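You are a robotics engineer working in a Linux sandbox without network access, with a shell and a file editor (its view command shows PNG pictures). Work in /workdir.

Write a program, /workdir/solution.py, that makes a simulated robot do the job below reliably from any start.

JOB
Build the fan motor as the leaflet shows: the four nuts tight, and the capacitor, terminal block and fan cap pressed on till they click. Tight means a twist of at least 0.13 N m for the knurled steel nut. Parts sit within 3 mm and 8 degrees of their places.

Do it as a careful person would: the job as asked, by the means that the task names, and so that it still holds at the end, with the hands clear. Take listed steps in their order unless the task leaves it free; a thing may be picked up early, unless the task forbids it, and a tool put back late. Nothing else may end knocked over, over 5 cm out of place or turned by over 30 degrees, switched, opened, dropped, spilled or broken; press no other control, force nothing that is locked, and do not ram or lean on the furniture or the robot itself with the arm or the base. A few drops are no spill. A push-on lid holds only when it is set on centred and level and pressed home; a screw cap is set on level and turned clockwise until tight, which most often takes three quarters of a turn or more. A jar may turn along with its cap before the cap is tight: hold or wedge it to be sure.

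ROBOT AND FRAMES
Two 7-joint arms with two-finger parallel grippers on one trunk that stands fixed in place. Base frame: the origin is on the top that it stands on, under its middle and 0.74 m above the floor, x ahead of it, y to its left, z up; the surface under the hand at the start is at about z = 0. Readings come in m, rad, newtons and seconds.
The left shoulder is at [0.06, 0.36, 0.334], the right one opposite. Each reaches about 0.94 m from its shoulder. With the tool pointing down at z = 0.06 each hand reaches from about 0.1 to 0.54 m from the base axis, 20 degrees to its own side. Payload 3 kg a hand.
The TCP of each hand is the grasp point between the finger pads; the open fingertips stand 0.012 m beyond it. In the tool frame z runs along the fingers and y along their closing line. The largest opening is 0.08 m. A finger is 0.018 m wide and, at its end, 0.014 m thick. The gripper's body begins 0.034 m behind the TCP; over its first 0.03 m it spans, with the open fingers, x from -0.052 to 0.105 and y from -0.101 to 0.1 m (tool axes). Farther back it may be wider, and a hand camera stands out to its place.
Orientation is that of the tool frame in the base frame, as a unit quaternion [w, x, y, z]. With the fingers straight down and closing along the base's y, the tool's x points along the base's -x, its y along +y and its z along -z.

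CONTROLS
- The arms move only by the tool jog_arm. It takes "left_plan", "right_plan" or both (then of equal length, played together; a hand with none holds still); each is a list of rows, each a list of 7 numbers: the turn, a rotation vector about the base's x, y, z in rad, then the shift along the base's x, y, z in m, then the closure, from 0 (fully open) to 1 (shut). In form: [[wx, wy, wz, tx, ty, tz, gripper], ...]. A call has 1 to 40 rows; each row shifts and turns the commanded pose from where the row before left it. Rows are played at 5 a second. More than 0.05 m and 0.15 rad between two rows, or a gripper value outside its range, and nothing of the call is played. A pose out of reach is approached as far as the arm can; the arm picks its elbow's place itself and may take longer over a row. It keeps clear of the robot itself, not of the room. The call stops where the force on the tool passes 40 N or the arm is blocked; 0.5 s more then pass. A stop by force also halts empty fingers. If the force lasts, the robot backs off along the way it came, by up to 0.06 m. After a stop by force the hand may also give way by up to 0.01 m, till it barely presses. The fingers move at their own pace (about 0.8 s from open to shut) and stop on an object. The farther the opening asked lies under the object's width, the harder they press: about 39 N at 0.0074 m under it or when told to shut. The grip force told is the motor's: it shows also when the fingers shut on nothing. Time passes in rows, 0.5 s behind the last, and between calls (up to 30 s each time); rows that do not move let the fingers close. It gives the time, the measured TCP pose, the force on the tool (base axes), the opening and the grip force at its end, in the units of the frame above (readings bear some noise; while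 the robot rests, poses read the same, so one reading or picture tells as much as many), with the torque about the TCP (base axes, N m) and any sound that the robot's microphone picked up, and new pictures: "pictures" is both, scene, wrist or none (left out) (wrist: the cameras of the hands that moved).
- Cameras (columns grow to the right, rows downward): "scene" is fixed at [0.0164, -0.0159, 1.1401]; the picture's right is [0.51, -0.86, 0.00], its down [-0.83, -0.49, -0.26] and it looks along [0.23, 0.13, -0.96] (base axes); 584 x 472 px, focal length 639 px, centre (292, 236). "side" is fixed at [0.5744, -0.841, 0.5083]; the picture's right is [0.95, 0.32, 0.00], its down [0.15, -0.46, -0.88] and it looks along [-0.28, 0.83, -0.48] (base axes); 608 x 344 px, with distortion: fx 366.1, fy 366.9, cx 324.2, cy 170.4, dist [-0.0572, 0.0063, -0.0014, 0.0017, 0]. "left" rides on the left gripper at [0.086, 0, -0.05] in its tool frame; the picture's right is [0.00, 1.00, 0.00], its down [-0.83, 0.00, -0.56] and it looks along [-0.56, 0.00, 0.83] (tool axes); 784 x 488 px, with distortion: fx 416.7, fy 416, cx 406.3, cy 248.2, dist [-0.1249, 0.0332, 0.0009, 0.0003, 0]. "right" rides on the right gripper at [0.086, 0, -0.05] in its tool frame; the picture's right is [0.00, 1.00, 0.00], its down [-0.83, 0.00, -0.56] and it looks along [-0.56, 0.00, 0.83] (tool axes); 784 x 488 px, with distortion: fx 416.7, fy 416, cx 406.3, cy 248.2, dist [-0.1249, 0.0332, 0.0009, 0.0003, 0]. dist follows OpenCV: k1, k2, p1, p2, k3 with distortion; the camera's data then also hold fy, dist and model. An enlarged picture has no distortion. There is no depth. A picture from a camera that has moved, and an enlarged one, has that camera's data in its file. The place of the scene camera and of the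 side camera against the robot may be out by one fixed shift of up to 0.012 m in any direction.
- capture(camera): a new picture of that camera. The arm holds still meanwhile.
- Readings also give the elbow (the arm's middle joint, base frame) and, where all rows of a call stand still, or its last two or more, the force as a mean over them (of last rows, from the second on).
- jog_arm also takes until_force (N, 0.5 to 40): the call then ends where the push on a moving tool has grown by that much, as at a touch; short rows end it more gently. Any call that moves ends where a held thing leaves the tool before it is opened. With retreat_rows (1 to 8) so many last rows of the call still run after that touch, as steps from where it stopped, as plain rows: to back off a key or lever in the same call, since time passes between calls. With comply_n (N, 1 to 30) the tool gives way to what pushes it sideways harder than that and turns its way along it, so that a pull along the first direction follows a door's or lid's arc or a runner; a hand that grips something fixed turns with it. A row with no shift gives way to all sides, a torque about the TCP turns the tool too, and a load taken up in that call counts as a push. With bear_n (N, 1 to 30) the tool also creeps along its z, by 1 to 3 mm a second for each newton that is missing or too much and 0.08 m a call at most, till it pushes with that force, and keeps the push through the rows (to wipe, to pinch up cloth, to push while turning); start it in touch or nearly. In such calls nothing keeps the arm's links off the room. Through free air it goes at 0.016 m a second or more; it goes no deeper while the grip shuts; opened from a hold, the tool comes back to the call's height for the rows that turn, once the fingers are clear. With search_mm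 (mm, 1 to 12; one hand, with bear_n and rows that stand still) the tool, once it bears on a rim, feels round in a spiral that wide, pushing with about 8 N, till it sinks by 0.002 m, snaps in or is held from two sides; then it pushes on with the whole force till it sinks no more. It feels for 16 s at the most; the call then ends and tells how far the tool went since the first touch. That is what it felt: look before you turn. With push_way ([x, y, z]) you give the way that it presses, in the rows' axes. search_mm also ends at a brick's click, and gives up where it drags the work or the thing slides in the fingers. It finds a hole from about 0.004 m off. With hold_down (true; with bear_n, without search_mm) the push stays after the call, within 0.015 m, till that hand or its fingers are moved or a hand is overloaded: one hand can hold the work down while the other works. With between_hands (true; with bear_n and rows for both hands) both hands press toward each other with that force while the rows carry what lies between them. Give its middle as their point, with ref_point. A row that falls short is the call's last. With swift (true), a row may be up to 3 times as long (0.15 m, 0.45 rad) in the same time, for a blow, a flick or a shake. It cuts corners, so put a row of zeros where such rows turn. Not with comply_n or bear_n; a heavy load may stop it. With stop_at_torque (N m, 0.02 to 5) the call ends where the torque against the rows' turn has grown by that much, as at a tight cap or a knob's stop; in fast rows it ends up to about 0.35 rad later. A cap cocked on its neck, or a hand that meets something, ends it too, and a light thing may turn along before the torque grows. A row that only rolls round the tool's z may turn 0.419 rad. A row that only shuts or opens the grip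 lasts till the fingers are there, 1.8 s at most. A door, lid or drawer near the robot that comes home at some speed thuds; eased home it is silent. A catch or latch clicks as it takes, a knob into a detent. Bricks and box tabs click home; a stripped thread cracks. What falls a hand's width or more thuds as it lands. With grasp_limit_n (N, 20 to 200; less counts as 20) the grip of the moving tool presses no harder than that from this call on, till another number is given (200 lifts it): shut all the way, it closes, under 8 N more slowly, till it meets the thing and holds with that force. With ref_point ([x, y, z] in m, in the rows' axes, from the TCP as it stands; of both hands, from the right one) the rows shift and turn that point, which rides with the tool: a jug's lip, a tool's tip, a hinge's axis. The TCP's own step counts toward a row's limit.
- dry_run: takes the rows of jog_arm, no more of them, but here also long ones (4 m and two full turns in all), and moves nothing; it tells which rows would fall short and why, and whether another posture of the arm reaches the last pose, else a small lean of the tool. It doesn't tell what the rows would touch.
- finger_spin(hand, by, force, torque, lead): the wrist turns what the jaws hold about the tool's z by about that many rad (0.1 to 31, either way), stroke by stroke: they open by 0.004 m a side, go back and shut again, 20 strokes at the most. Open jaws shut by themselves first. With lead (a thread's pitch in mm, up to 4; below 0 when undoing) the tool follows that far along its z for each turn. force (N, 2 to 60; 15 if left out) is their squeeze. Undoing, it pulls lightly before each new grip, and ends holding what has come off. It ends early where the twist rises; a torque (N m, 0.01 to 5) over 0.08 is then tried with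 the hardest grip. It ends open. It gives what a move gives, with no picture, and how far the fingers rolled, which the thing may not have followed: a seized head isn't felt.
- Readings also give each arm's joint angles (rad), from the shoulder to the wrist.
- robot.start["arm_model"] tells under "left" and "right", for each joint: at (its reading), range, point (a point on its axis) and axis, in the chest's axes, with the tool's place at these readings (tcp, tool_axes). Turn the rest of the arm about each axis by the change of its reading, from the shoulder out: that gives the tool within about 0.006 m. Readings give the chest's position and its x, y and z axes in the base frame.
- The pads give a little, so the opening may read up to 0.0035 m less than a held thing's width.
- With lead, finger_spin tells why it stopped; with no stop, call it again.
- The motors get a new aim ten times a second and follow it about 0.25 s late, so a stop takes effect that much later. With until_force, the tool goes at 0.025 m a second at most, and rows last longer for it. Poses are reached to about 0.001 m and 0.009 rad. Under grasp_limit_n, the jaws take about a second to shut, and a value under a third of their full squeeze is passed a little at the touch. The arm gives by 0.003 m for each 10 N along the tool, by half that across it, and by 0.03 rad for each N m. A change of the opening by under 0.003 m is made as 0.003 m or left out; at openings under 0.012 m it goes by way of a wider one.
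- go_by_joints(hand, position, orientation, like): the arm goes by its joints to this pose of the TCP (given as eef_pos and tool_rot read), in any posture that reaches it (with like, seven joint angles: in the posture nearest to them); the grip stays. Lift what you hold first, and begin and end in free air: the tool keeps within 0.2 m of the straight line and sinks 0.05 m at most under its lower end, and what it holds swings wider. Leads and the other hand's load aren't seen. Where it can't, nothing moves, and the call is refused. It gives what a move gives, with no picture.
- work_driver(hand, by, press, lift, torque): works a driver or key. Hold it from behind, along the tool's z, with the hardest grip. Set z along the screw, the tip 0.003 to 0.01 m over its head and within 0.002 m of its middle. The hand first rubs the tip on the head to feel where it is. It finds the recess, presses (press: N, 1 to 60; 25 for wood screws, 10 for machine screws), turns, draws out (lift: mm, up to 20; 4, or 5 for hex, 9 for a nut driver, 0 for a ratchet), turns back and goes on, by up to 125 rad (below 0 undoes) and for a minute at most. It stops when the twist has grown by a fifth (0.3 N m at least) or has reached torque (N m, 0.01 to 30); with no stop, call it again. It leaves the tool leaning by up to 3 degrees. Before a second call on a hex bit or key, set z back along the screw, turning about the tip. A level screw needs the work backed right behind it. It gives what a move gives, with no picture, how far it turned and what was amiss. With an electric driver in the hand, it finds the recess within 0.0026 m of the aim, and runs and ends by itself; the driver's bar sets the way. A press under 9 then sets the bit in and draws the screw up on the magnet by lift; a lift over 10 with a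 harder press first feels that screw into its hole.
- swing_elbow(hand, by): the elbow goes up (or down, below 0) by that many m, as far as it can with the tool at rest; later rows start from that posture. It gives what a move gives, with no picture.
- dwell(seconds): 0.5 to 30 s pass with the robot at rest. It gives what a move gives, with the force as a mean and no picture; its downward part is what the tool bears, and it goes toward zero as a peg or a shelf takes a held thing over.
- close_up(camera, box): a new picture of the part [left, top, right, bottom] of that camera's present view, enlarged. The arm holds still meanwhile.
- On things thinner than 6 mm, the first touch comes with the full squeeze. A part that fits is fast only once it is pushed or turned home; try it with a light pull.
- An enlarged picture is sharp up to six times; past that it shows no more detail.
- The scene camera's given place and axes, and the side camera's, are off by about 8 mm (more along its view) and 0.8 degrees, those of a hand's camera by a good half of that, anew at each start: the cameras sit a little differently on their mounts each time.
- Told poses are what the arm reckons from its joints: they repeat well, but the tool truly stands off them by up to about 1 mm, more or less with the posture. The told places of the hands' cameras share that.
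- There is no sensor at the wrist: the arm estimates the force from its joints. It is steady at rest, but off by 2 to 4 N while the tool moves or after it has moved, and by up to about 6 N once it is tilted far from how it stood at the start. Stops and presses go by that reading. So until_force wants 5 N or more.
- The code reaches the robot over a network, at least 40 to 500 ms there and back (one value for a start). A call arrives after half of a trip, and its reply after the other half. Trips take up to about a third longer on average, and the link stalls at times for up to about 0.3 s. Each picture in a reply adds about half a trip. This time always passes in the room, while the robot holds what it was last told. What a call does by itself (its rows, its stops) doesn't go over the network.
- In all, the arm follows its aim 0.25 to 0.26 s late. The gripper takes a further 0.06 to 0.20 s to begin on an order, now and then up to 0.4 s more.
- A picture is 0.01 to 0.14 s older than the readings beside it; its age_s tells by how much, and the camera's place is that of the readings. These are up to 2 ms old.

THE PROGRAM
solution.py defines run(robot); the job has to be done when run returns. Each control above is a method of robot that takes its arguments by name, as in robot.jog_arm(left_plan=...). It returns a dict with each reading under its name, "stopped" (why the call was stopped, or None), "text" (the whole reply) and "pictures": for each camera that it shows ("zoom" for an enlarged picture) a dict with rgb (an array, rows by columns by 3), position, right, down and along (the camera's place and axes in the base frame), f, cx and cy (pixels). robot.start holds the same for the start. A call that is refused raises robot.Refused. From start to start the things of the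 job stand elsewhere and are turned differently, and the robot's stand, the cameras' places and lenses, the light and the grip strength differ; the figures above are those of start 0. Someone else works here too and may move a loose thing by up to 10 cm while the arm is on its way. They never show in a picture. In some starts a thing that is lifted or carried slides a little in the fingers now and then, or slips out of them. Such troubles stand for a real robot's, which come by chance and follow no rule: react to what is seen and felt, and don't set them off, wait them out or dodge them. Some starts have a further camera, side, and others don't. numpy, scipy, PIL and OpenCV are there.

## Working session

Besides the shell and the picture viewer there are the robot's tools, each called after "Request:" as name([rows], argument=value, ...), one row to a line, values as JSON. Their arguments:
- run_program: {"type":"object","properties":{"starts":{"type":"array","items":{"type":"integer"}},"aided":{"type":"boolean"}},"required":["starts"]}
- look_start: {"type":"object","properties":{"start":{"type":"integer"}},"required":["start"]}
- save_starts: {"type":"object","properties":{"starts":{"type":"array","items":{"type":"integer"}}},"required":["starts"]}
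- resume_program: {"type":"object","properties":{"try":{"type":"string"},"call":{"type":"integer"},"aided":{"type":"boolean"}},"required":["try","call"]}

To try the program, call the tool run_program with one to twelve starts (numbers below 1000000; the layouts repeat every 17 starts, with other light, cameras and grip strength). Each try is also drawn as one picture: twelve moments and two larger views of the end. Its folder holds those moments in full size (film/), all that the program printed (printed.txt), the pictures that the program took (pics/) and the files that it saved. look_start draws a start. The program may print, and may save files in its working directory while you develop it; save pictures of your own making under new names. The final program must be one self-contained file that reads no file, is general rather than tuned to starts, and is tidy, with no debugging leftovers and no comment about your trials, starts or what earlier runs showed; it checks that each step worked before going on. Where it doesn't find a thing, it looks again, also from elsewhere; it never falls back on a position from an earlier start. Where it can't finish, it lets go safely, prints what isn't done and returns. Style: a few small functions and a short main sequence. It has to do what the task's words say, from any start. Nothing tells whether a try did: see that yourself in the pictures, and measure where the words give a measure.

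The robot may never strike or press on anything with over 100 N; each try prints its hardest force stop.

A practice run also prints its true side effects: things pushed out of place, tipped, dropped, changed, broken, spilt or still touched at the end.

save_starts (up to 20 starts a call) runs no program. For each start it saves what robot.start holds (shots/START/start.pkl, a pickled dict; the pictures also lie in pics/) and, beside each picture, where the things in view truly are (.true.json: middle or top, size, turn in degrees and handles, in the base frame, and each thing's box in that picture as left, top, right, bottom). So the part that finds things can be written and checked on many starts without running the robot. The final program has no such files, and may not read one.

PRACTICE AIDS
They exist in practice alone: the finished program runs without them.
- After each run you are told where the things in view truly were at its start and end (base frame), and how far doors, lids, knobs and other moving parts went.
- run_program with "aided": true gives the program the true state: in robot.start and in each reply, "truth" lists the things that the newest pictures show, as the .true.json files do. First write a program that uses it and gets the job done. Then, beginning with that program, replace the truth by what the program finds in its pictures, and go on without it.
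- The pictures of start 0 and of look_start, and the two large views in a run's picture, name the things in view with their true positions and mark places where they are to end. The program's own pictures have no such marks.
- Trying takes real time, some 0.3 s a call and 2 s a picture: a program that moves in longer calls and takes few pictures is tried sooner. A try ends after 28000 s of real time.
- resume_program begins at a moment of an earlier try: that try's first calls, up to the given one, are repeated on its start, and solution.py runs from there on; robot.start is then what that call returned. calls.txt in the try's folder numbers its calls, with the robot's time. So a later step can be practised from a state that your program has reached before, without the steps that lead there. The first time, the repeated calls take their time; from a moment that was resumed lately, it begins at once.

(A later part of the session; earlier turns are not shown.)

```bash
cd /workdir && cat src/h_work.py
```

```text
# ---------------------------------------------------------------- picking up and setting down

LEANS = (0.35, -0.35, -0.52, 0.6, 0.8)   # of the hand round its closing line; above 0 the camera rises
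TIPPING = -0.52                          # the lean with which a lying part is taken to be stood up


def hand_room(tool, opening, cloud):
    """How far the hand keeps from a cloud of points; 0 if it reaches into the table."""
    boxes, points = fingers(opening) + HAND, apply(inv(tool), cloud)
    if min(apply(tool, box.corners)[:, 2].min() for box in boxes) < 0.5:
        return 0
    points = points[(abs(points - [25, 0, -55]) < [110, 135, 100]).all(axis=1)]
    return min(box.gap(points).min(initial=30) for box in boxes)


def approaches(arm, tools, opening, cloud, rise):
    """(cost, [top, above, tool]) paths to (cost, tool pose) choices; the roomier and the higher, the cheaper."""
    choices, obstacles = [], cKDTree(cloud)
    for cost, tool in tools:
        joints = postures(arm.side, tool, 0.06)
        if not len(joints) or arm.clearance(joints, obstacles, False).max() < 8:
            continue
        near, above = cloud[obstacles.query_ball_point(tool[:3, 3], 230)], shift(z=rise) @ tool
        room = min(hand_room(shift(z=share * rise) @ tool, opening(tool), near) for share in (0, 0.3, 1))
        sight = np.linspace(apply(above, MOUNT[:3, 3]), tool[:3, 3], 15)[:-3]
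        cost += 2 * (obstacles.query(sight)[0].min() < 9)
        outward = (tool[:3, 3] - SHOULDER[arm.side]) * [1, 1, 0]
        back = tool[:3, 2] / tool[2, 2] if tool[2, 2] < -0.64 else UP
        for z, out in itertools.product((210, 175, 140, 115), (0, 50)):
            top = shift(*out * outward / norm(outward) + max(z - above[2, 3], 0) * back) @ above
            if room > 0.5 and z > above[2, 3] - 20:
                choices.append((cost + 6 / room + (210 - z) / 70 + out / 80, [top, above, tool]))
    return choices


def nearest(tools, tool):
    return min(tools, key=lambda other: norm(turn_of(other @ inv(tool))) + norm((other - tool)[:3, 3]) / 200)


def straight(tool):
    return about(tool[:3, 3], swing(tool[:3, 2], -UP)) @ tool


def leaning(tool, lean):
    """A straight grip made to lean, the lower corners of the fingertips taking the place of their middles."""
    return tool @ shift(z=12) @ spin(y=lean) @ shift(9 * np.sign(lean), 0, -12)


def side_grip(part, along, lean):
    """A tool pose on a part that does not stand, the camera being on the side of one of the part's directions."""
    along = part.frame[:3, :3] @ along
    across = np.cross(UP, along) / norm(np.cross(UP, along))
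    frame = shift(*part.middle)
    frame[:3, :3] = np.c_[along, across, np.cross(along, across)]
    points = apply(inv(frame), part.cloud)
    low, high = points.min(axis=0), points.max(axis=0)
    place = max(high[0] - 11, low[0] + 17) if lean == TIPPING else -8 * lean
    return frame @ shift(place, 0, max(max(low[2], -frame[2, 3]) + 17, high[2] - 18)) @ spin(y=-lean) @ spin(x=np.pi)


def grips(part):
    """The (cost, tool pose) of the ways to take a part."""
    if part.frame[2, 2] > 0.7:
        tools = [part.frame @ shift(z=part.kind.grip) @ facing @ DOWN for facing in part.kind.facings]
        return [(0, tool) for tool in tools] + [(2.5 + 2 * abs(lean), leaning(tool, lean))
                                                for tool in tools[::1 + len(tools) // 24] for lean in LEANS]
    upward = part.face(part.frame[2, :3])
    first = UP if not upward[2] else np.array([1.0, 0, 0])
    sides = [first, -first, np.cross(first, upward), np.cross(upward, first)]
    return [(0 if lean == TIPPING and (side is first or upward[2]) else 6 + 2 * abs(lean) + (rank > 1),
             side_grip(part, side, lean)) for rank, side in enumerate(sides) for lean in (0, *LEANS)]


def width_at(part, in_hand):
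    points = apply(in_hand, part.shape.cloud)
    return 2 * abs(points[(abs(points[:, 0]) < 10) & (points[:, 2] < 11.5), 1]).max(initial=0)


def opening_for(part, tool):
    return min(width_at(part, inv(tool) @ part.frame) + 16, FULL_OPENING)


def pick_choices(arm, part, plain):
    tools, cloud = [grip for grip in grips(part) if not (plain and grip[0])], arm.cell.obstacles(but=part)
    rise = 60 + max(part.cloud[:, 2].max() - tools[0][1][2, 3], 0)
    return approaches(arm, tools, lambda tool: opening_for(part, tool), cloud, rise)


def refine(arm, part, pictures, reach):
    """Fits a part's pose to the earlier pictures and a new one."""
    pictures.append(look(arm, part.middle, part.shape.radius + reach))
    frame, score = locate(part.shape, [part.frame], pictures, reach, (1.5, 1.5, 1.5, 0.06, 0.06, 0.06))
    if score > 0.3:
        part.frame = frame
    elif pictures[-1].clear_share(part.shape, part.frame) > 0.5:
        raise Trouble(f"the {part.name} is not where it was")
    if part.frame[2, 2] > np.cos(0.03):
        part.stand(UP)


def aim(arm, tools, planned, opening, part):
    """Of some tool poses the one that was planned for, provided that it is still near that and has room."""
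    tool = nearest(tools, planned)
    if norm(turn_of(tool @ inv(planned))) > 0.25 or hand_room(tool, opening, arm.cell.obstacles(part)) <= 0:
        raise Trouble(f"the {part.name} needs another approach")
    return tool


def close_on(arm, part):
    """Grips a part; the fingers centre it and turn it square to their pads."""
    in_hand = inv(arm.tool) @ part.frame
    across, middle = in_hand[:3, :3] @ part.face(in_hand[1, :3]), apply(in_hand, part.shape.middle)
    in_hand = shift(y=-middle[1]) @ about(middle, swing(across, (0, 1, 0))) @ in_hand
    arm.grip(0, grasp_limit_n=40)
    if abs(arm.gap + 1 - width_at(part, in_hand)) > 4:
        raise Trouble(f"the fingers missed the {part.name}")
    part.upward = UP if part.frame[2, 2] > -0.7 else part.face(np.cross(UP, arm.tool[:3, 1]) @ part.frame[:3, :3])
    part.in_hand, part.attempts, arm.load = in_hand, 0, part


def pick(arm, part, path):
    top, above, planned = path
    rise, pictures = above[2, 3] - planned[2, 3], [look(arm, part.middle, part.shape.radius + 15)]
    if not recognise(part, pictures[0]):
        arm.cell.lose(part)
        raise Trouble(f"the {part.name} is gone from its place")
    arm.opening = opening_for(part, planned)
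    arm.move(shift(z=rise) @ aim(arm, [tool for _, tool in grips(part)], planned, arm.opening, part))
    refine(arm, part, pictures, 5)
    tool = aim(arm, [tool for _, tool in grips(part)], planned, arm.opening, part)
    if arm.slide(shift(z=rise - 15) @ tool, tool, pace=5, until_force=8):
        arm.slide(shift(z=1.5) @ arm.tool, pace=2)
    if arm.distance(tool) > 8:
        raise Trouble(f"the fingers met something on the way to the {part.name}")
    refine(arm, part, pictures, 3)
    close_on(arm, part)
    arm.move(shift(z=rise) @ tool, 10)
    arm.move(top)


def check_load(arm):
    """Looks at the part in the hand, and takes note if it has slid."""
    part = arm.load
    picture = look(arm, apply(arm.tool @ part.in_hand, part.shape.middle), part.shape.radius + 8)
    for swings in ([0], spaced(-1.2, 1.2, 0.08)):
        frames = [arm.tool @ spin(y=swing) @ part.in_hand for swing in swings]
        frame, score = locate(part.shape, frames, [picture], 10, (1.5, 1.5, 1.5, 0.04, 0.04, 0.04))
        if score > 0.5:
            break
    if score < 0.35:
        raise Trouble(f"the {part.name} is not seen in the hand")
    seen = inv(arm.tool) @ frame
    if norm(apply(seen - part.in_hand, [(0, 0, 0), (0, 0, part.shape.height)]), axis=1).max() > 1.5:
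        part.in_hand = seen
    part.in_hand[1, 3] = seen[1, 3]


def free_spots(cell):
    """A few flat places with room round them, near the middle of the table."""
    room = cKDTree(cell.obstacles()).query(cell.flat)[0]
    costs = norm(cell.flat - [240, -20, 3], axis=1) / 100 - np.minimum(room, 110) / 40
    spots = []
    for place in cell.flat[np.argsort(costs)]:
        if all(norm(place - other) > 70 for other in spots):
            spots.append(place)
    return spots[:4]


def resting_tools(part, place, upward):
    """The (cost, tool pose) with which a held part rests on a place, one of its directions up or nearly so."""
    up, tools = part.in_hand[:3, :3] @ upward, []
    tilt = np.arctan2(up[0], -up[2])
    slacks = (0, 0.1, 0.2) if part.shape.height < 25 and tilt > 0.6 else (0,)
    for slack, yaw in itertools.product(slacks if abs(up[1]) < 0.3 else (), yaws(12)):
        tool = shift(*place[:2]) @ yaw @ spin(y=slack - tilt) @ spin(x=np.pi)
        tools.append((2 * slack, shift(z=-apply(tool @ part.in_hand, part.shape.cloud)[:, 2].min()) @ tool))
    return tools


def next_grip_cost(cell, part, tool, cloud):
    """How hard it is to take a part to stand it up, once it has been set down lying from a tool pose."""
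    tipping = [(0, side_grip(Part(part.name, shift(z=1) @ tool @ part.in_hand), UP, TIPPING))]
    return min([15] + [plan[0] for arm in cell.arms
                       for plan in arm.plans(approaches(arm, tipping, lambda _: 45, cloud, 60), cKDTree(cloud))])


def set_down(arm):
    """Puts the load on a free spot: stood up if the hand can tilt that far, else the way it was taken."""
    cell, part = arm.cell, arm.load
    cloud, spots = cell.obstacles(), free_spots(cell)
    for upward in (part.upward, part.face(part.frame[2, :3])):
        tools = [(cost + rank / 2 + (0 if upward[2] else next_grip_cost(cell, part, tool, cloud)), tool)
                 for rank, place in enumerate(spots) for cost, tool in resting_tools(part, place, upward)]
        choices = approaches(arm, tools, lambda tool: arm.gap + 16, cloud, 50)
        if arm.plans(choices, cKDTree(cloud)):
            break
    top, above, planned = arm.reach(choices)
    arm.move(above)
    check_load(arm)
    tool = aim(arm, [tool for _, tool in resting_tools(part, planned[:3, 3], upward)], planned, arm.gap, part)
    arm.move(shift(z=12) @ tool, 15)
    arm.slide(shift(z=-2) @ tool, pace=1, until_force=6)
    arm.unload().stand(upward)
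    arm.grip(arm.gap + 16)
    arm.move(above, 10)
    arm.opening = FULL_OPENING
    arm.move(top)


def withdraw(arm):
    """Gets the hand back up into free air, letting go of what is stuck."""
    for attempt in range(4):
        try:
            if attempt == 2 and arm.load and arm.distance(arm.cell.base.frame) < 160:
                arm.unload()
            if not arm.load:
                arm.grip(max(arm.gap + 6, arm.opening))
            if arm.tool[2, 3] > 165 or not arm.slide(shift(z=170 - arm.tool[2, 3]) @ arm.tool, pace=5, until_force=12):
                break
        except Trouble:
            continue
    if not arm.load:
        arm.grip(FULL_OPENING)


# ---------------------------------------------------------------- fitting

def seated(cell, step, in_hand):
    """The tool poses at which the hand stops with a part."""
    seat = cell.base.frame @ shift(z=step.short) @ step.seat
    return [seat @ turn @ inv(in_hand) for turn in yaws(KINDS[step.name].symmetry or 24)]


def seat_choices(arm, step, part, in_hand):
    tools = [(0, tool) for tool in seated(arm.cell, step, in_hand)]
    opening = width_at(part, in_hand) + 3
    return approaches(arm, tools, lambda tool: opening, arm.cell.obstacles(part), step.entry + 15)


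def check_base(arm, pictures):
    """Fits the base's pose to the earlier pictures and a new one."""
    base = arm.cell.base
    pictures.append(look(arm, base.middle - 20 * UP, 85))
    frame, score = locate(base.shape, [level(base.frame, 0)], pictures, 6, (1, 1, 0.4, 0.002, 0.002, 0.01))
    if score < 0.2 and len(pictures) == 1:
        arm.cell.lose(base)
        raise Trouble("the base has been moved")
    arm.cell.move_base(frame)


def lower(arm, step, tool):
    """Lowers the load into its place, feeling for the opening where it catches."""
    def to_go():
        return arm.tool[2, 3] - tool[2, 3]

    arm.slide(shift(z=step.entry + 1) @ tool, shift(z=-1) @ tool, pace=2, until_force=7)
    for _ in range(4):
        stuck_at = max(step.slack, to_go() - 2)
        if to_go() > step.slack:
            arm.stay(3, bear_n=8, push_way=[0, 0, -1])
        if to_go() > stuck_at:
            arm.stay(2, bear_n=10, search_mm=3, push_way=[0, 0, -1])
        if not step.slack < to_go() <= stuck_at:
            break
        arm.slide(shift(z=-to_go() - 1) @ arm.tool, pace=2, until_force=7)
    if to_go() > step.slack:
        raise Trouble(f"the {step.name} does not go in")


def let_go(arm, step, play=4):
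    part, seat = arm.unload(), arm.cell.base.frame @ step.seat
    part.frame, part.built = seat @ spin(z=np.arctan2(*(inv(seat) @ part.frame)[1::-1, 0])), True
    arm.cell.done.append(step)
    arm.grip(arm.gap + play)


def press(arm, step):
    """Presses harder and harder till the part clicks."""
    for force in (12, 17, 22, 27, 30, None):
        if "snap" in arm.heard or "click" in arm.heard:
            return let_go(arm, step)
        if force:
            arm.stay(5, bear_n=force)
    raise Trouble(f"the {step.name} did not click")


def spin_down(arm, least):
    """Spins a nut till it has stopped twice, after a least turn; the hardest grip gives it the last twist."""
    rolled, stops = 0, 0
    while rolled < least + 24 and stops < 2:
        reply = arm.command("finger_spin", hand=arm.side, by=min(16, least + 25 - rolled), force=35, torque=0.17, lead=0.8)
        rolled += max(abs(reply["fingers rolled"]), 1)
        stops = stops + 1 if reply["stopped"] and rolled > least else 0
    arm.command("finger_spin", hand=arm.side, by=2, force=60, torque=0.3)


def screw(arm, step):
    """Lets go of a nut on its stud, sets the hand straight over it and spins it down."""
    place = apply(arm.tool @ arm.load.in_hand, arm.load.kind.grip * UP)
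    tool = shift(*place - arm.tool[:3, 3]) @ straight(arm.tool)
    let_go(arm, step, 8)
    if arm.distance(tool) > 1.2 or arm.tool[2, 2] > -np.cos(0.03):
        arm.slide(shift(z=3) @ tool, tool, pace=2)
    spin_down(arm, 34)


def proud(arm, part):
    """How far a built part is seen to stand over its place, its tilt counted in."""
    picture = look(arm, part.middle + 4 * UP, part.shape.radius + 10)
    doubt = (0.4, 0.4, 3, 0.04, 0.04, 0.04)
    frame, score = max((fit(part.shape, shift(z=z) @ part.frame, [picture], doubt, (12, 8, 5, 3, 2, 2))
                        for z in range(0, 13, 2)), key=lambda trial: trial[1])
    change = inv(part.frame) @ frame
    return (score > 0.5) * (change[2, 3] + 15 * np.hypot(*change[:2, 2]))


def mend(arm, part, height):
    """Spins a nut on, or pushes another part home with the fingertips, if it stands proud by so much."""
    over = shift(*part.frame[:3, 3] - arm.tool[:3, 3]) @ straight(arm.tool)
    above = shift(z=arm.tool[2, 3] - over[2, 3]) @ over
    arm.move(above)
    if part.name == "nut":
        arm.slide(shift(z=part.kind.grip + height) @ over, pace=5, until_force=8)
        spin_down(arm, 7 * height)
    else:
        arm.grip(9)
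        arm.slide(shift(z=part.shape.height + 11) @ over, pace=2, until_force=7)
        arm.stay(2, bear_n=10, search_mm=2)
    arm.move(above, 10)


def install(arm, step):
    cell, part, pictures = arm.cell, arm.load, []
    part.attempts += 1
    top, _, planned = arm.reach(seat_choices(arm, step, part, part.in_hand))
    for last in (False, True):
        check_load(arm)
        check_base(arm, pictures)
        tool = aim(arm, seated(cell, step, part.in_hand), planned, arm.gap, part)
        if not last:
            arm.move(shift(z=step.entry + 8) @ tool)
    arm.heard = ""
    lower(arm, step, tool)
    step.finish(arm, step)
    arm.move(shift(z=max(part.shape.height - part.kind.grip, 0) + 45) @ arm.tool, 10)
    for _ in range(2):
        height = proud(arm, part)
        if height < 2.2:
            break
        mend(arm, part, height)
    arm.opening = FULL_OPENING
    arm.move(shift(z=max(top[2, 3] - arm.tool[2, 3], 10)) @ arm.tool)


def pick_options(cell, step, plain):
    """(cost, arm, part, paths) of the ways to pick up a part for a step, counting in how well the arm can fit it."""
    options, obstacles = [], cKDTree(cell.obstacles())
    loose = [part for part in cell.named(step.name) if not part.built]
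    for arm in cell.arms:
        in_hand = inv(shift(z=loose[0].kind.grip) @ loose[0].kind.facings[0] @ DOWN)
        fitting = [plan[0] for plan in arm.plans(seat_choices(arm, step, loose[0], in_hand), obstacles)] + [8]
        for part in loose:
            choices = pick_choices(arm, part, plain)
            cost = (part.frame[2, 2] > 0.7) * fitting[0] + 0.4 * (arm is not cell.at_work)
            options += [(cost + plan[0], arm, part, choices) for plan in arm.plans(choices, obstacles)[:1]
                        if not plain or plan[0] < 5]
    return sorted(options, key=lambda option: option[0])


def take_part(cell, step):
    """Picks up a part for a step, with a plain grip if that is easy."""
    for plain in (True, False):
        for _, arm, part, choices in pick_options(cell, step, plain):
            try:
                cell.call_on(arm)
                path = arm.reach(choices)
            except OutOfReach:
                continue
            return pick(arm, part, path)
    raise Trouble(f"the {step.name} is out of reach")


def advance(cell, step):
    """Takes a part, and fits it if it is held well for that; else sets it down to be taken anew."""
    if not cell.at_work.load:
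        take_part(cell, step)
    arm, part = cell.at_work, cell.at_work.load
    if (-part.in_hand[2, 2] > np.cos(0.85 if step.finish is let_go else 0.2) and part.attempts < 3
            and arm.plans(seat_choices(arm, step, part, part.in_hand), cKDTree(cell.obstacles()))):
        install(arm, step)
    else:
        set_down(arm)


def build(cell, step):
    """Carries out one step, with new attempts where something goes amiss."""
    reason = f"the {step.name} could not be brought to its place"
    for _ in range(14):
        while cell.lost:
            find_again(cell, cell.lost.pop(0))
        try:
            advance(cell, step)
        except (Trouble, cell.robot.Refused) as trouble:
            reason = str(trouble)
            withdraw(cell.at_work)
        if step in cell.done:
            return
    raise Trouble(reason)


def stand_clear(cell):
    arm = cell.at_work or cell.arms[0]
    for action in [set_down] * bool(arm.load) + [withdraw, Arm.rest]:
        try:
            action(arm)
        except (Trouble, cell.robot.Refused) as trouble:
            print(f"While standing clear: {trouble}.")


# ---------------------------------------------------------------- the job

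@dataclass(eq=False)
class Step:
    name: str
    place: tuple               # of the part's bottom on the base
    entry: float               # how far over the hand's stop the part is still free
    finish: object = let_go
    short: float = 0           # how far short of the place the hand stops
    slack: float = 1.5         # how much higher it may stop, the finish doing the rest
    yaw: float = 0

    @property
    def seat(self):
        return shift(*self.place) @ spin(z=self.yaw)


STEPS = [
    Step("bearing", (*AXIS, 17), 7.5, short=8.5),
    Step("stator", (*AXIS, 18), 20),
    Step("rotor", (*AXIS, 15), 48),
    *[Step("sleeve", (*stud, 12), 70) for stud in STUDS],
    Step("shield", (*AXIS, 68), 50, yaw=np.pi / 4),
    Step("bearing", (*AXIS, 79), 35.5, short=3.5),
    *[Step("nut", (*stud, 73), 5, screw, short=5) for stud in STUDS],
    Step("block", (*HEADER, 14.8), 8, press, slack=5),
    Step("capacitor", (*SOCKET, 12), 12.5, press, slack=9),
    Step("fan", (*AXIS, 94), 25),
    Step("cap", (*AXIS, 109.5), 9, press, slack=4),
]


def run(robot):
    cell = Cell(robot)
    try:
        survey(cell)
        for step in STEPS:
            build(cell, step)
        print("The fan motor is built.")
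    except (Trouble, robot.Refused) as trouble:
        print(f"Stopped: {trouble}. Not fitted: {', '.join(step.name for step in STEPS if step not in cell.done)}.")
    stand_clear(cell)
```

```bash
cd /workdir && cat src/d_see.py src/e_parts.py
```

```text
# ---------------------------------------------------------------- seeing

def ring(radius, z, at=(0, 0)):
    """Points along a level circle, each with its direction."""
    a = spaced(0, 2 * np.pi, np.clip(1.5 / radius, 0.13, 0.4))[1:]
    return np.c_[at[0] + radius * np.cos(a), at[1] + radius * np.sin(a), z + 0 * a, -np.sin(a), np.cos(a), 0 * a]


def line(start, end):
    way = np.subtract(end, start)
    share = np.linspace(0.1, 0.9, int(np.clip(norm(way) / 1.5, 3, 14)))[:, None]
    return np.c_[start + share * way, 0 * share + way / norm(way)]


def polygon(corners):
    return np.vstack([line(a, b) for a, b in zip(corners, np.roll(corners, -1, axis=0))])


def rectangle(x, y, z):
    return polygon([(x[0], y[0], z), (x[1], y[0], z), (x[1], y[1], z), (x[0], y[1], z)])


def carried(matrix, edges):
    return np.c_[apply(matrix, edges[:, :3]), edges[:, 3:] @ matrix[:3, :3].T]


class Shape:
    """A thing's solids, its sharp edges, and the round solids whose outlines show."""

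    def __init__(self, solids, edges, barrels=(), sweep=()):
        self.solids, self.edges, self.barrels = solids, np.vstack(edges), barrels
        self.cloud, self.hull = cloud_of([*solids, *sweep], 4), cloud_of([*solids, *sweep], 25)
        self.height = self.cloud[:, 2].max()
        self.middle = np.array([0, 0, self.height / 2])
        self.radius = norm(self.cloud - self.middle, axis=1).max()

    def edges_from(self, eye):
        edges = [self.edges]
        for barrel in self.barrels:
            way = eye[:2] - barrel.at
            for side in (1, -1) * int(norm(way) > 1.5 * barrel.outer):
                a = np.arctan2(way[1], way[0]) + side * np.arccos(barrel.outer / norm(way))
                edges.append(line(*[(*barrel.at + barrel.outer * np.array([np.cos(a), np.sin(a)]), z) for z in barrel.z]))
        edges = np.vstack(edges)
        return edges[~hidden(self.solids, edges[:, :3], eye)]


def hidden(solids, points, eye):
    return np.any([solid.hides(points, eye) for solid in solids], axis=0)


class Picture:
    """An undistorted picture; screens are the (pose, solids) of what may stand in the way."""

    def __init__(self, data, arm, screens):
        self.rgb = cv2.GaussianBlur(data["rgb"].astype(np.float32), (0, 0), 0.7)
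        self.focal, self.centre = data["f"], np.array([data["cx"], data["cy"]])
        self.size = np.array(self.rgb.shape[1::-1])
        self.told, self.arm, self.screens, self.fields = camera_pose(data), arm, screens, {}

    @property
    def camera(self):
        return self.told @ self.arm.mount_error

    def project(self, in_camera):
        return in_camera[:, :2] / in_camera[:, 2:] * self.focal + self.centre

    def pixels(self, points):
        return self.project(apply(inv(self.camera), np.atleast_2d(points)))

    def shows(self, pixels, border=3):
        return ((pixels > border) & (pixels < self.size - 1 - border)).all(axis=-1)

    def faces(self, point, border=10):
        ahead = apply(inv(self.camera), point)[2] > 60
        return ahead and self.shows(self.pixels(point), border)[0]

    def place(self, pixel, z):
        """The point at height z that a pixel shows."""
        eye, way = self.camera[:3, 3], self.camera[:3, :3] @ [*(pixel - self.centre) / self.focal, 1]
        return eye + way * (z - eye[2]) / way[2]

    def unscreened(self, points, own_solids=None):
        eye = self.camera[:3, 3]
        free = np.ones(len(points), bool)
        for frame, solids in self.screens:
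            if solids is not own_solids:
                free &= ~hidden(solids, apply(inv(frame), points), apply(inv(frame), eye))
        return free

    def clear_share(self, shape, frame):
        """The share of a shape that is in the picture and not behind other things."""
        points = apply(frame, shape.cloud[::3])
        return np.mean(self.unscreened(points, shape.solids) & self.shows(self.pixels(points)))

    def outline(self, shape, frame):
        """The visible edge points of a shape, their pixels and the edges' normals there."""
        edges = shape.edges_from(apply(inv(frame), self.camera[:3, 3]))
        placed = carried(frame, edges)
        pixels = self.pixels(placed[:, :3])
        along = self.pixels(placed[:, :3] + 0.1 * placed[:, 3:]) - pixels
        normals = along[:, ::-1] * [1, -1] / (norm(along, axis=1, keepdims=True) + 1e-9)
        keep = self.unscreened(placed[:, :3], shape.solids)
        return edges[keep, :3], pixels[keep], normals[keep]

    def sample(self, pixels):
        pixels = pixels.astype(np.float32)
        return cv2.remap(self.rgb, pixels[..., 0], pixels[..., 1], cv2.INTER_CUBIC, borderMode=cv2.BORDER_REPLICATE)

    def field(self, shrink):
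        """The edges of the shrunken picture as vectors of length up to 1 at twice their normals' angle."""
        if shrink not in self.fields:
            small = cv2.GaussianBlur(self.rgb, (0, 0), 0.6 * shrink)[::shrink, ::shrink]
            down, right = np.gradient(small, axis=(0, 1))
            xx, yy, xy = (right ** 2).sum(axis=2), (down ** 2).sum(axis=2), (right * down).sum(axis=2)
            self.fields[shrink] = np.dstack([xx - yy, 2 * xy]) / (xx + yy + 25)[..., None]
        return self.fields[shrink]

    def match(self, shape, frame, reach):
        """How well a shape's outline fits when it is shifted across the view by up to reach, and where it fits best."""
        middle = apply(inv(self.camera) @ frame, shape.middle)
        _, pixels, normals = self.outline(shape, frame)
        if len(pixels) < 12 or middle[2] < 40:
            return 0.0, frame
        scale = self.focal / middle[2]
        shrink = int(max(1, round(scale * np.clip(shape.radius / 40, 0.3, 1.2))))
        pixels, span = np.round(pixels / shrink).astype(int), int(np.ceil(reach * scale / shrink))
        corner, field = pixels.min(axis=0), self.field(shrink)
        size = pixels.max(axis=0) - corner + 1
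        if size.max() > 2 * max(field.shape):
            return 0.0, frame
        pattern = np.zeros((*size[::-1], 2), np.float32)
        np.add.at(pattern, tuple((pixels - corner).T[::-1]), np.c_[normals ** 2 @ [1, -1], 2 * normals.prod(axis=1)])
        window = cv2.warpAffine(field, np.c_[np.eye(2), span - corner], tuple(map(int, size + 2 * span)), flags=0)
        scores = cv2.GaussianBlur(cv2.matchTemplate(window, pattern, cv2.TM_CCORR), (0, 0), 0.5) / len(pixels)
        step = (np.array(np.unravel_index(scores.argmax(), scores.shape)[::-1]) - span) * shrink / scale
        return float(scores.max()), shift(*self.camera[:3, :2] @ step) @ frame

    def nearest_edges(self, pixels, normals, reach):
        """For each pixel the best edge within reach along its normal, and how far to trust that."""
        offsets = spaced(-np.ceil(reach) - 1, np.ceil(reach) + 1, 0.5)
        across = pixels[:, None] + offsets[:, None] * normals[:, None]
        profile = sum(self.sample(across + k * (normals[:, ::-1] * [1, -1])[:, None]) for k in (-1.5, 0, 1.5)) / 3
        slope = norm(profile[:, 2:] - profile[:, :-2], axis=2)
        peaks = (slope[:, 1:-1] >= slope[:, 2:]) & (slope[:, 1:-1] > slope[:, :-2])
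        merit = peaks * np.sqrt(slope[:, 1:-1]) * np.exp(-0.5 * (offsets[2:-2] / (0.6 * reach)) ** 2)
        best = merit.argmax(axis=1)
        before, peak, after = (slope[np.arange(len(best)), best + k] for k in range(3))
        offset = offsets[best + 2] + 0.25 * (before - after) / np.minimum(before - 2 * peak + after, -1e-6)
        trust = (merit.max(axis=1) > 0) * self.shows(pixels) * np.clip((peak - 2) / 8, 0, 1)
        return pixels + normals * np.where(trust > 0, offset, 0)[:, None], trust


def fit(shape, frame, pictures, doubt, reaches=(8, 5, 3, 2, 2), mount_doubt=None):
    """The pose at which a shape's edges lie best on those in the pictures, and the share found in the last picture.

    doubt tells how far the given pose may be out along and about its own axes (mm, rad). With mount_doubt, the
    camera's mount is corrected too.
    """
    arm, middle = pictures[0].arm, shift(*shape.middle)
    scale, mount = np.r_[doubt, mount_doubt or ()], arm.mount_error

    def moved(x):
        x = x * scale
        if mount_doubt:
            arm.mount_error = mount @ pose(x[6:9], x[9:])
        return frame @ middle @ pose(x[:3], x[3:6]) @ inv(middle)

    def misses(x, matches):
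        placed = moved(x)
        return np.concatenate([((picture.pixels(apply(placed, points)) - found) * normals).sum(axis=1)
                               for picture, points, normals, found, _ in matches])

    x = np.zeros(len(scale))
    for reach in reaches:
        placed = moved(x)
        outlines = [(picture, *picture.outline(shape, placed)) for picture in pictures]
        matches = [(picture, points, normals, *picture.nearest_edges(pixels, normals, reach))
                   for picture, points, pixels, normals in outlines if len(points)]
        if not matches or matches[-1][0] is not pictures[-1]:
            return frame, 0.0
        trust = np.concatenate([match[-1] for match in matches])
        miss = misses(x, matches)
        rates = np.stack([misses(x + step, matches) - miss for step in np.eye(len(x)) * 1e-3], axis=1) / 1e-3
        step = np.zeros(len(x))
        for _ in range(5):
            weight = trust / (1 + ((miss + rates @ step) / (0.3 * reach)) ** 2) / reach ** 2
            step = -np.linalg.solve(rates.T * weight @ rates + np.eye(len(x)), rates.T @ (weight * miss) + x)
        x = x + step
    picture, _, _, found, trust = matches[-1]
    return moved(x), float(trust @ (abs(misses(x, matches[-1:])) < 1.5) / max(picture.shows(found).sum(), 30))


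def locate(shape, frames, pictures, reach, doubt):
    """Searches the last picture round some likely poses of a shape, and fits the best of them to all pictures."""
    frame = max((pictures[-1].match(shape, frame, reach) for frame in frames), key=lambda found: found[0])[1]
    scale = pictures[-1].focal / norm(apply(frame, shape.middle) - pictures[-1].camera[:3, 3])
    return fit(shape, frame, pictures, doubt, np.maximum(scale * np.array([1.2, 0.8, 0.5, 0.3, 0.2, 0.1]), 2))


# ---------------------------------------------------------------- the parts

def rings(*sizes, at=(0, 0)):
    return np.vstack([ring(radius, z, at) for radius, z in sizes])


def repeated(edges, count):
    return np.vstack([carried(spin(z=2 * np.pi * k / count), edges) for k in range(count)])


def base_shape():
    studs = [Tube((12, 79), 2.5, at=stud) for stud in STUDS]
    solids = [Box((-89.6, 89.6), (-51.7, 51.7), (0, 11)), Tube((12, 32), 32.7, 29.1, AXIS), Tube((12, 28), 29, 26, AXIS),
              Tube((12, 22), 14.6, 11.8, AXIS), Tube((12, 23.6), 15.9, 13.6, SOCKET),
              Box((48, 76), (-36, -20), (12, 14.8)), Box((53.3, 70.7), (-30.8, -25.2), (15, 22))]
    edges = [rectangle((-89.6, 89.6), (-51.7, 51.7), 10.9), rectangle((-58, -12), (-48.9, -39.9), 12.2),
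             rectangle((48, 76), (-36, -20), 14.8), rectangle((53.3, 70.7), (-30.8, -25.2), 22),
             rings((15.9, 23.6), (13.6, 23.6), at=SOCKET),
             rings((14.55, 21.9), (11.85, 21.9), (5.05, 16.8), (32.7, 31.9), (29.1, 31.9), at=AXIS)]
    return Shape(solids + studs + [Tube((79, 82), 1.5, at=stud) for stud in STUDS], edges, studs)


def shield_shape():
    ends = [(48.08, 0), (0, 48.08), (-48.08, 0), (0, -48.08)]
    solids = [Tube((0, 11), 15, 5.4), Tube((11, 17), 14.9, 11.6), Box((-42, 42), (-5, 5), (0, 5)),
              Box((-5, 5), (-42, 42), (0, 5))] + [Tube((0, 5), 7.3, 3.3, end) for end in ends]
    arm = [line((14, 7.5, 5), (42, 4.9, 5)), line((14, -7.5, 5), (42, -4.9, 5)), rings((7.3, 4.9), (3.4, 4.9), at=ends[0])]
    return Shape(solids, [repeated(np.vstack(arm), 4), rings((14.8, 17), (11.8, 17), (5.4, 9.7))])


def fan_shape():
    corners = [(10.6, -4.8, 3.3), (38.2, -16.6, 3.3), (44.3, -11.9, 3.3), (45.8, 0, 6.8), (44.3, 11.9, 10.3),
               (38.2, 16.6, 10.3), (10.6, 4.8, 10.3)]
    blade = np.vstack([line(a, b) for a, b in zip(corners, corners[1:])])
    hub = Tube((0, 16), 11, 3.1)
    return Shape([hub], [repeated(blade, 5), rings((10.9, 15.9), (3.1, 16), (10.9, 0.1), (3.1, 0))], [hub],
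                 sweep=[Tube((3, 11), 45, 11)])


def block_shape():
    x, y = (-13.2, 13.2), (-7.4, 7.4)
    edges = [rectangle(x, y, z) for z in (0, 9, 19.8)] + [line((a, b, 0), (a, b, 20)) for a in x for b in y]
    edges += [ring(2.4, 20, (a, 0)) for a in (-8, 0, 8)] + [rectangle((-9.2, 9.2), (-3.3, 3.3), 0)]
    return Shape([Box(x, y, (0, 19.9))], edges)


def leaflet_shape():
    rows = [line((x, y, 0), (x, y + 100, 0)) for x in (0, 94) for y in (-200, -100, 0, 100)]
    columns = [line((x, y, 0), (x + 87, y, 0)) for x in (7, 94) for y in (-210, -40, 121, 210)]
    return Shape([Box((0, 300), (-210, 210), (-4, 0))], rows + columns + 2 * [rectangle((12, 79), (-180, -61), 0)])


def turned_shape(barrels, sizes, others=()):
    return Shape([*barrels, *others], [rings(*sizes)], barrels)


AXIS, SOCKET, HEADER = (-35, 0), (62, 24), (62, -28)
STUDS = [(AXIS[0] + x, y) for x, y in ((-34, -34), (34, 34), (-34, 34), (34, -34))]
LEAFLET = leaflet_shape()
STAND = turned_shape([], [(18.3, 24), (15.7, 24), (4.3, 9)], [Tube((0, 25), 18.3, 15.7), Tube((0, 6), 25)])
BEARING = turned_shape([Tube((0, 7), 11, 4.3)], [(r, z) for r in (4.7, 6.2, 9.4, 10.55) for z in (0, 7)])
STATOR = turned_shape([Tube((10, 36.4), 28.9, 15.9)],
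                      [(28.8, 36.15), (15.9, 36.3), (28.8, 10.3), (15.1, 10.9), (25.4, 40.2), (17.1, 40.8)],
                      [Tube((0, 10), 24, 18.5), Tube((36.5, 46), 24, 18.5)])
ROTOR = turned_shape([Tube((14.2, 38.7), 14.7), Tube((42, 78.9), 3.9), Tube((78.9, 102), 3), Tube((0, 11), 3.9)],
                     [(13.45, 41.85), (14.7, 38.6), (14.65, 14.1), (3.87, 78.7), (2.1, 103), (13.4, 11)],
                     [Tube((11, 41.75), 13.4), Tube((102, 103), 2)])
SLEEVE = turned_shape([Tube((0.6, 55.4), 6, 2.8)], [(6, 55.4), (2.7, 55.1), (6, 0.5), (2.7, 0.9)],
                      [Tube((0, 56), 5, 3.8)])
NUT = turned_shape([Tube((4.3, 12.6), 9, 3)], [(8.5, 12.9), (2.85, 12.5), (9, 4.3), (6.3, 0), (2.85, 0.3)],
                   [Tube((0, 13), 6, 3.2)])
CAP = turned_shape([Tube((0, 12), 8)], [(8, 11.9), (6, 13.9), (8.1, 0.4), (3.1, 0)], [Tube((12, 14), 6)])
CAPACITOR = turned_shape([Tube((1, 45), 12.5)], [(12.55, 25.6), (12.55, 35.6), (12.5, 0.6), (11.9, 45.7), (10.6, 48.7)],
                         [Tube((0, 49), 11)])
UPRIGHT, LYING, INVERTED = np.eye(4), spin(y=np.pi / 2), spin(y=np.pi)


@dataclass(eq=False)
class Kind:
    shape: Shape
    tips: tuple                # the ways it can rest, the usual one first
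    grip: float = 0            # height of the tool point when it is held upright
    count: int = 1
    symmetry: int = 0          # how often it looks the same in a turn; 0 if it is round
    facings: tuple = tuple(yaws(24))   # the ways the hand may face on it
    tint: tuple = (0, 0)       # the shares of it that look red and green


ANY_WAY = (UPRIGHT, LYING, INVERTED)
# In the order in which they are looked for: the hardest to mistake first.
KINDS = {
    "base": Kind(base_shape(), (UPRIGHT,), symmetry=1),
    "fan": Kind(fan_shape(), (UPRIGHT, INVERTED), 23, symmetry=5),
    "shield": Kind(shield_shape(), (UPRIGHT, INVERTED), 19, symmetry=4, facings=yaws(4, np.pi / 4)),
    "bearing": Kind(BEARING, (UPRIGHT, LYING), 15.5, count=2, tint=(0.35, 0)),
    "stator": Kind(STATOR, (UPRIGHT, LYING), 38, tint=(0.25, 0)),
    "sleeve": Kind(SLEEVE, (UPRIGHT, LYING), 56, count=4),
    "stand": Kind(STAND, (UPRIGHT,)),
    "cap": Kind(CAP, ANY_WAY, 18, tint=(0.9, 0)),
    "block": Kind(block_shape(), (LYING @ spin(z=np.pi / 2), *ANY_WAY), 22, symmetry=2, facings=yaws(2), tint=(0, 0.9)),
    "nut": Kind(NUT, ANY_WAY, 17.5, count=4),
    "capacitor": Kind(CAPACITOR, (LYING, UPRIGHT, INVERTED), 46),
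    "rotor": Kind(ROTOR, (UPRIGHT, LYING), 75),
}
```

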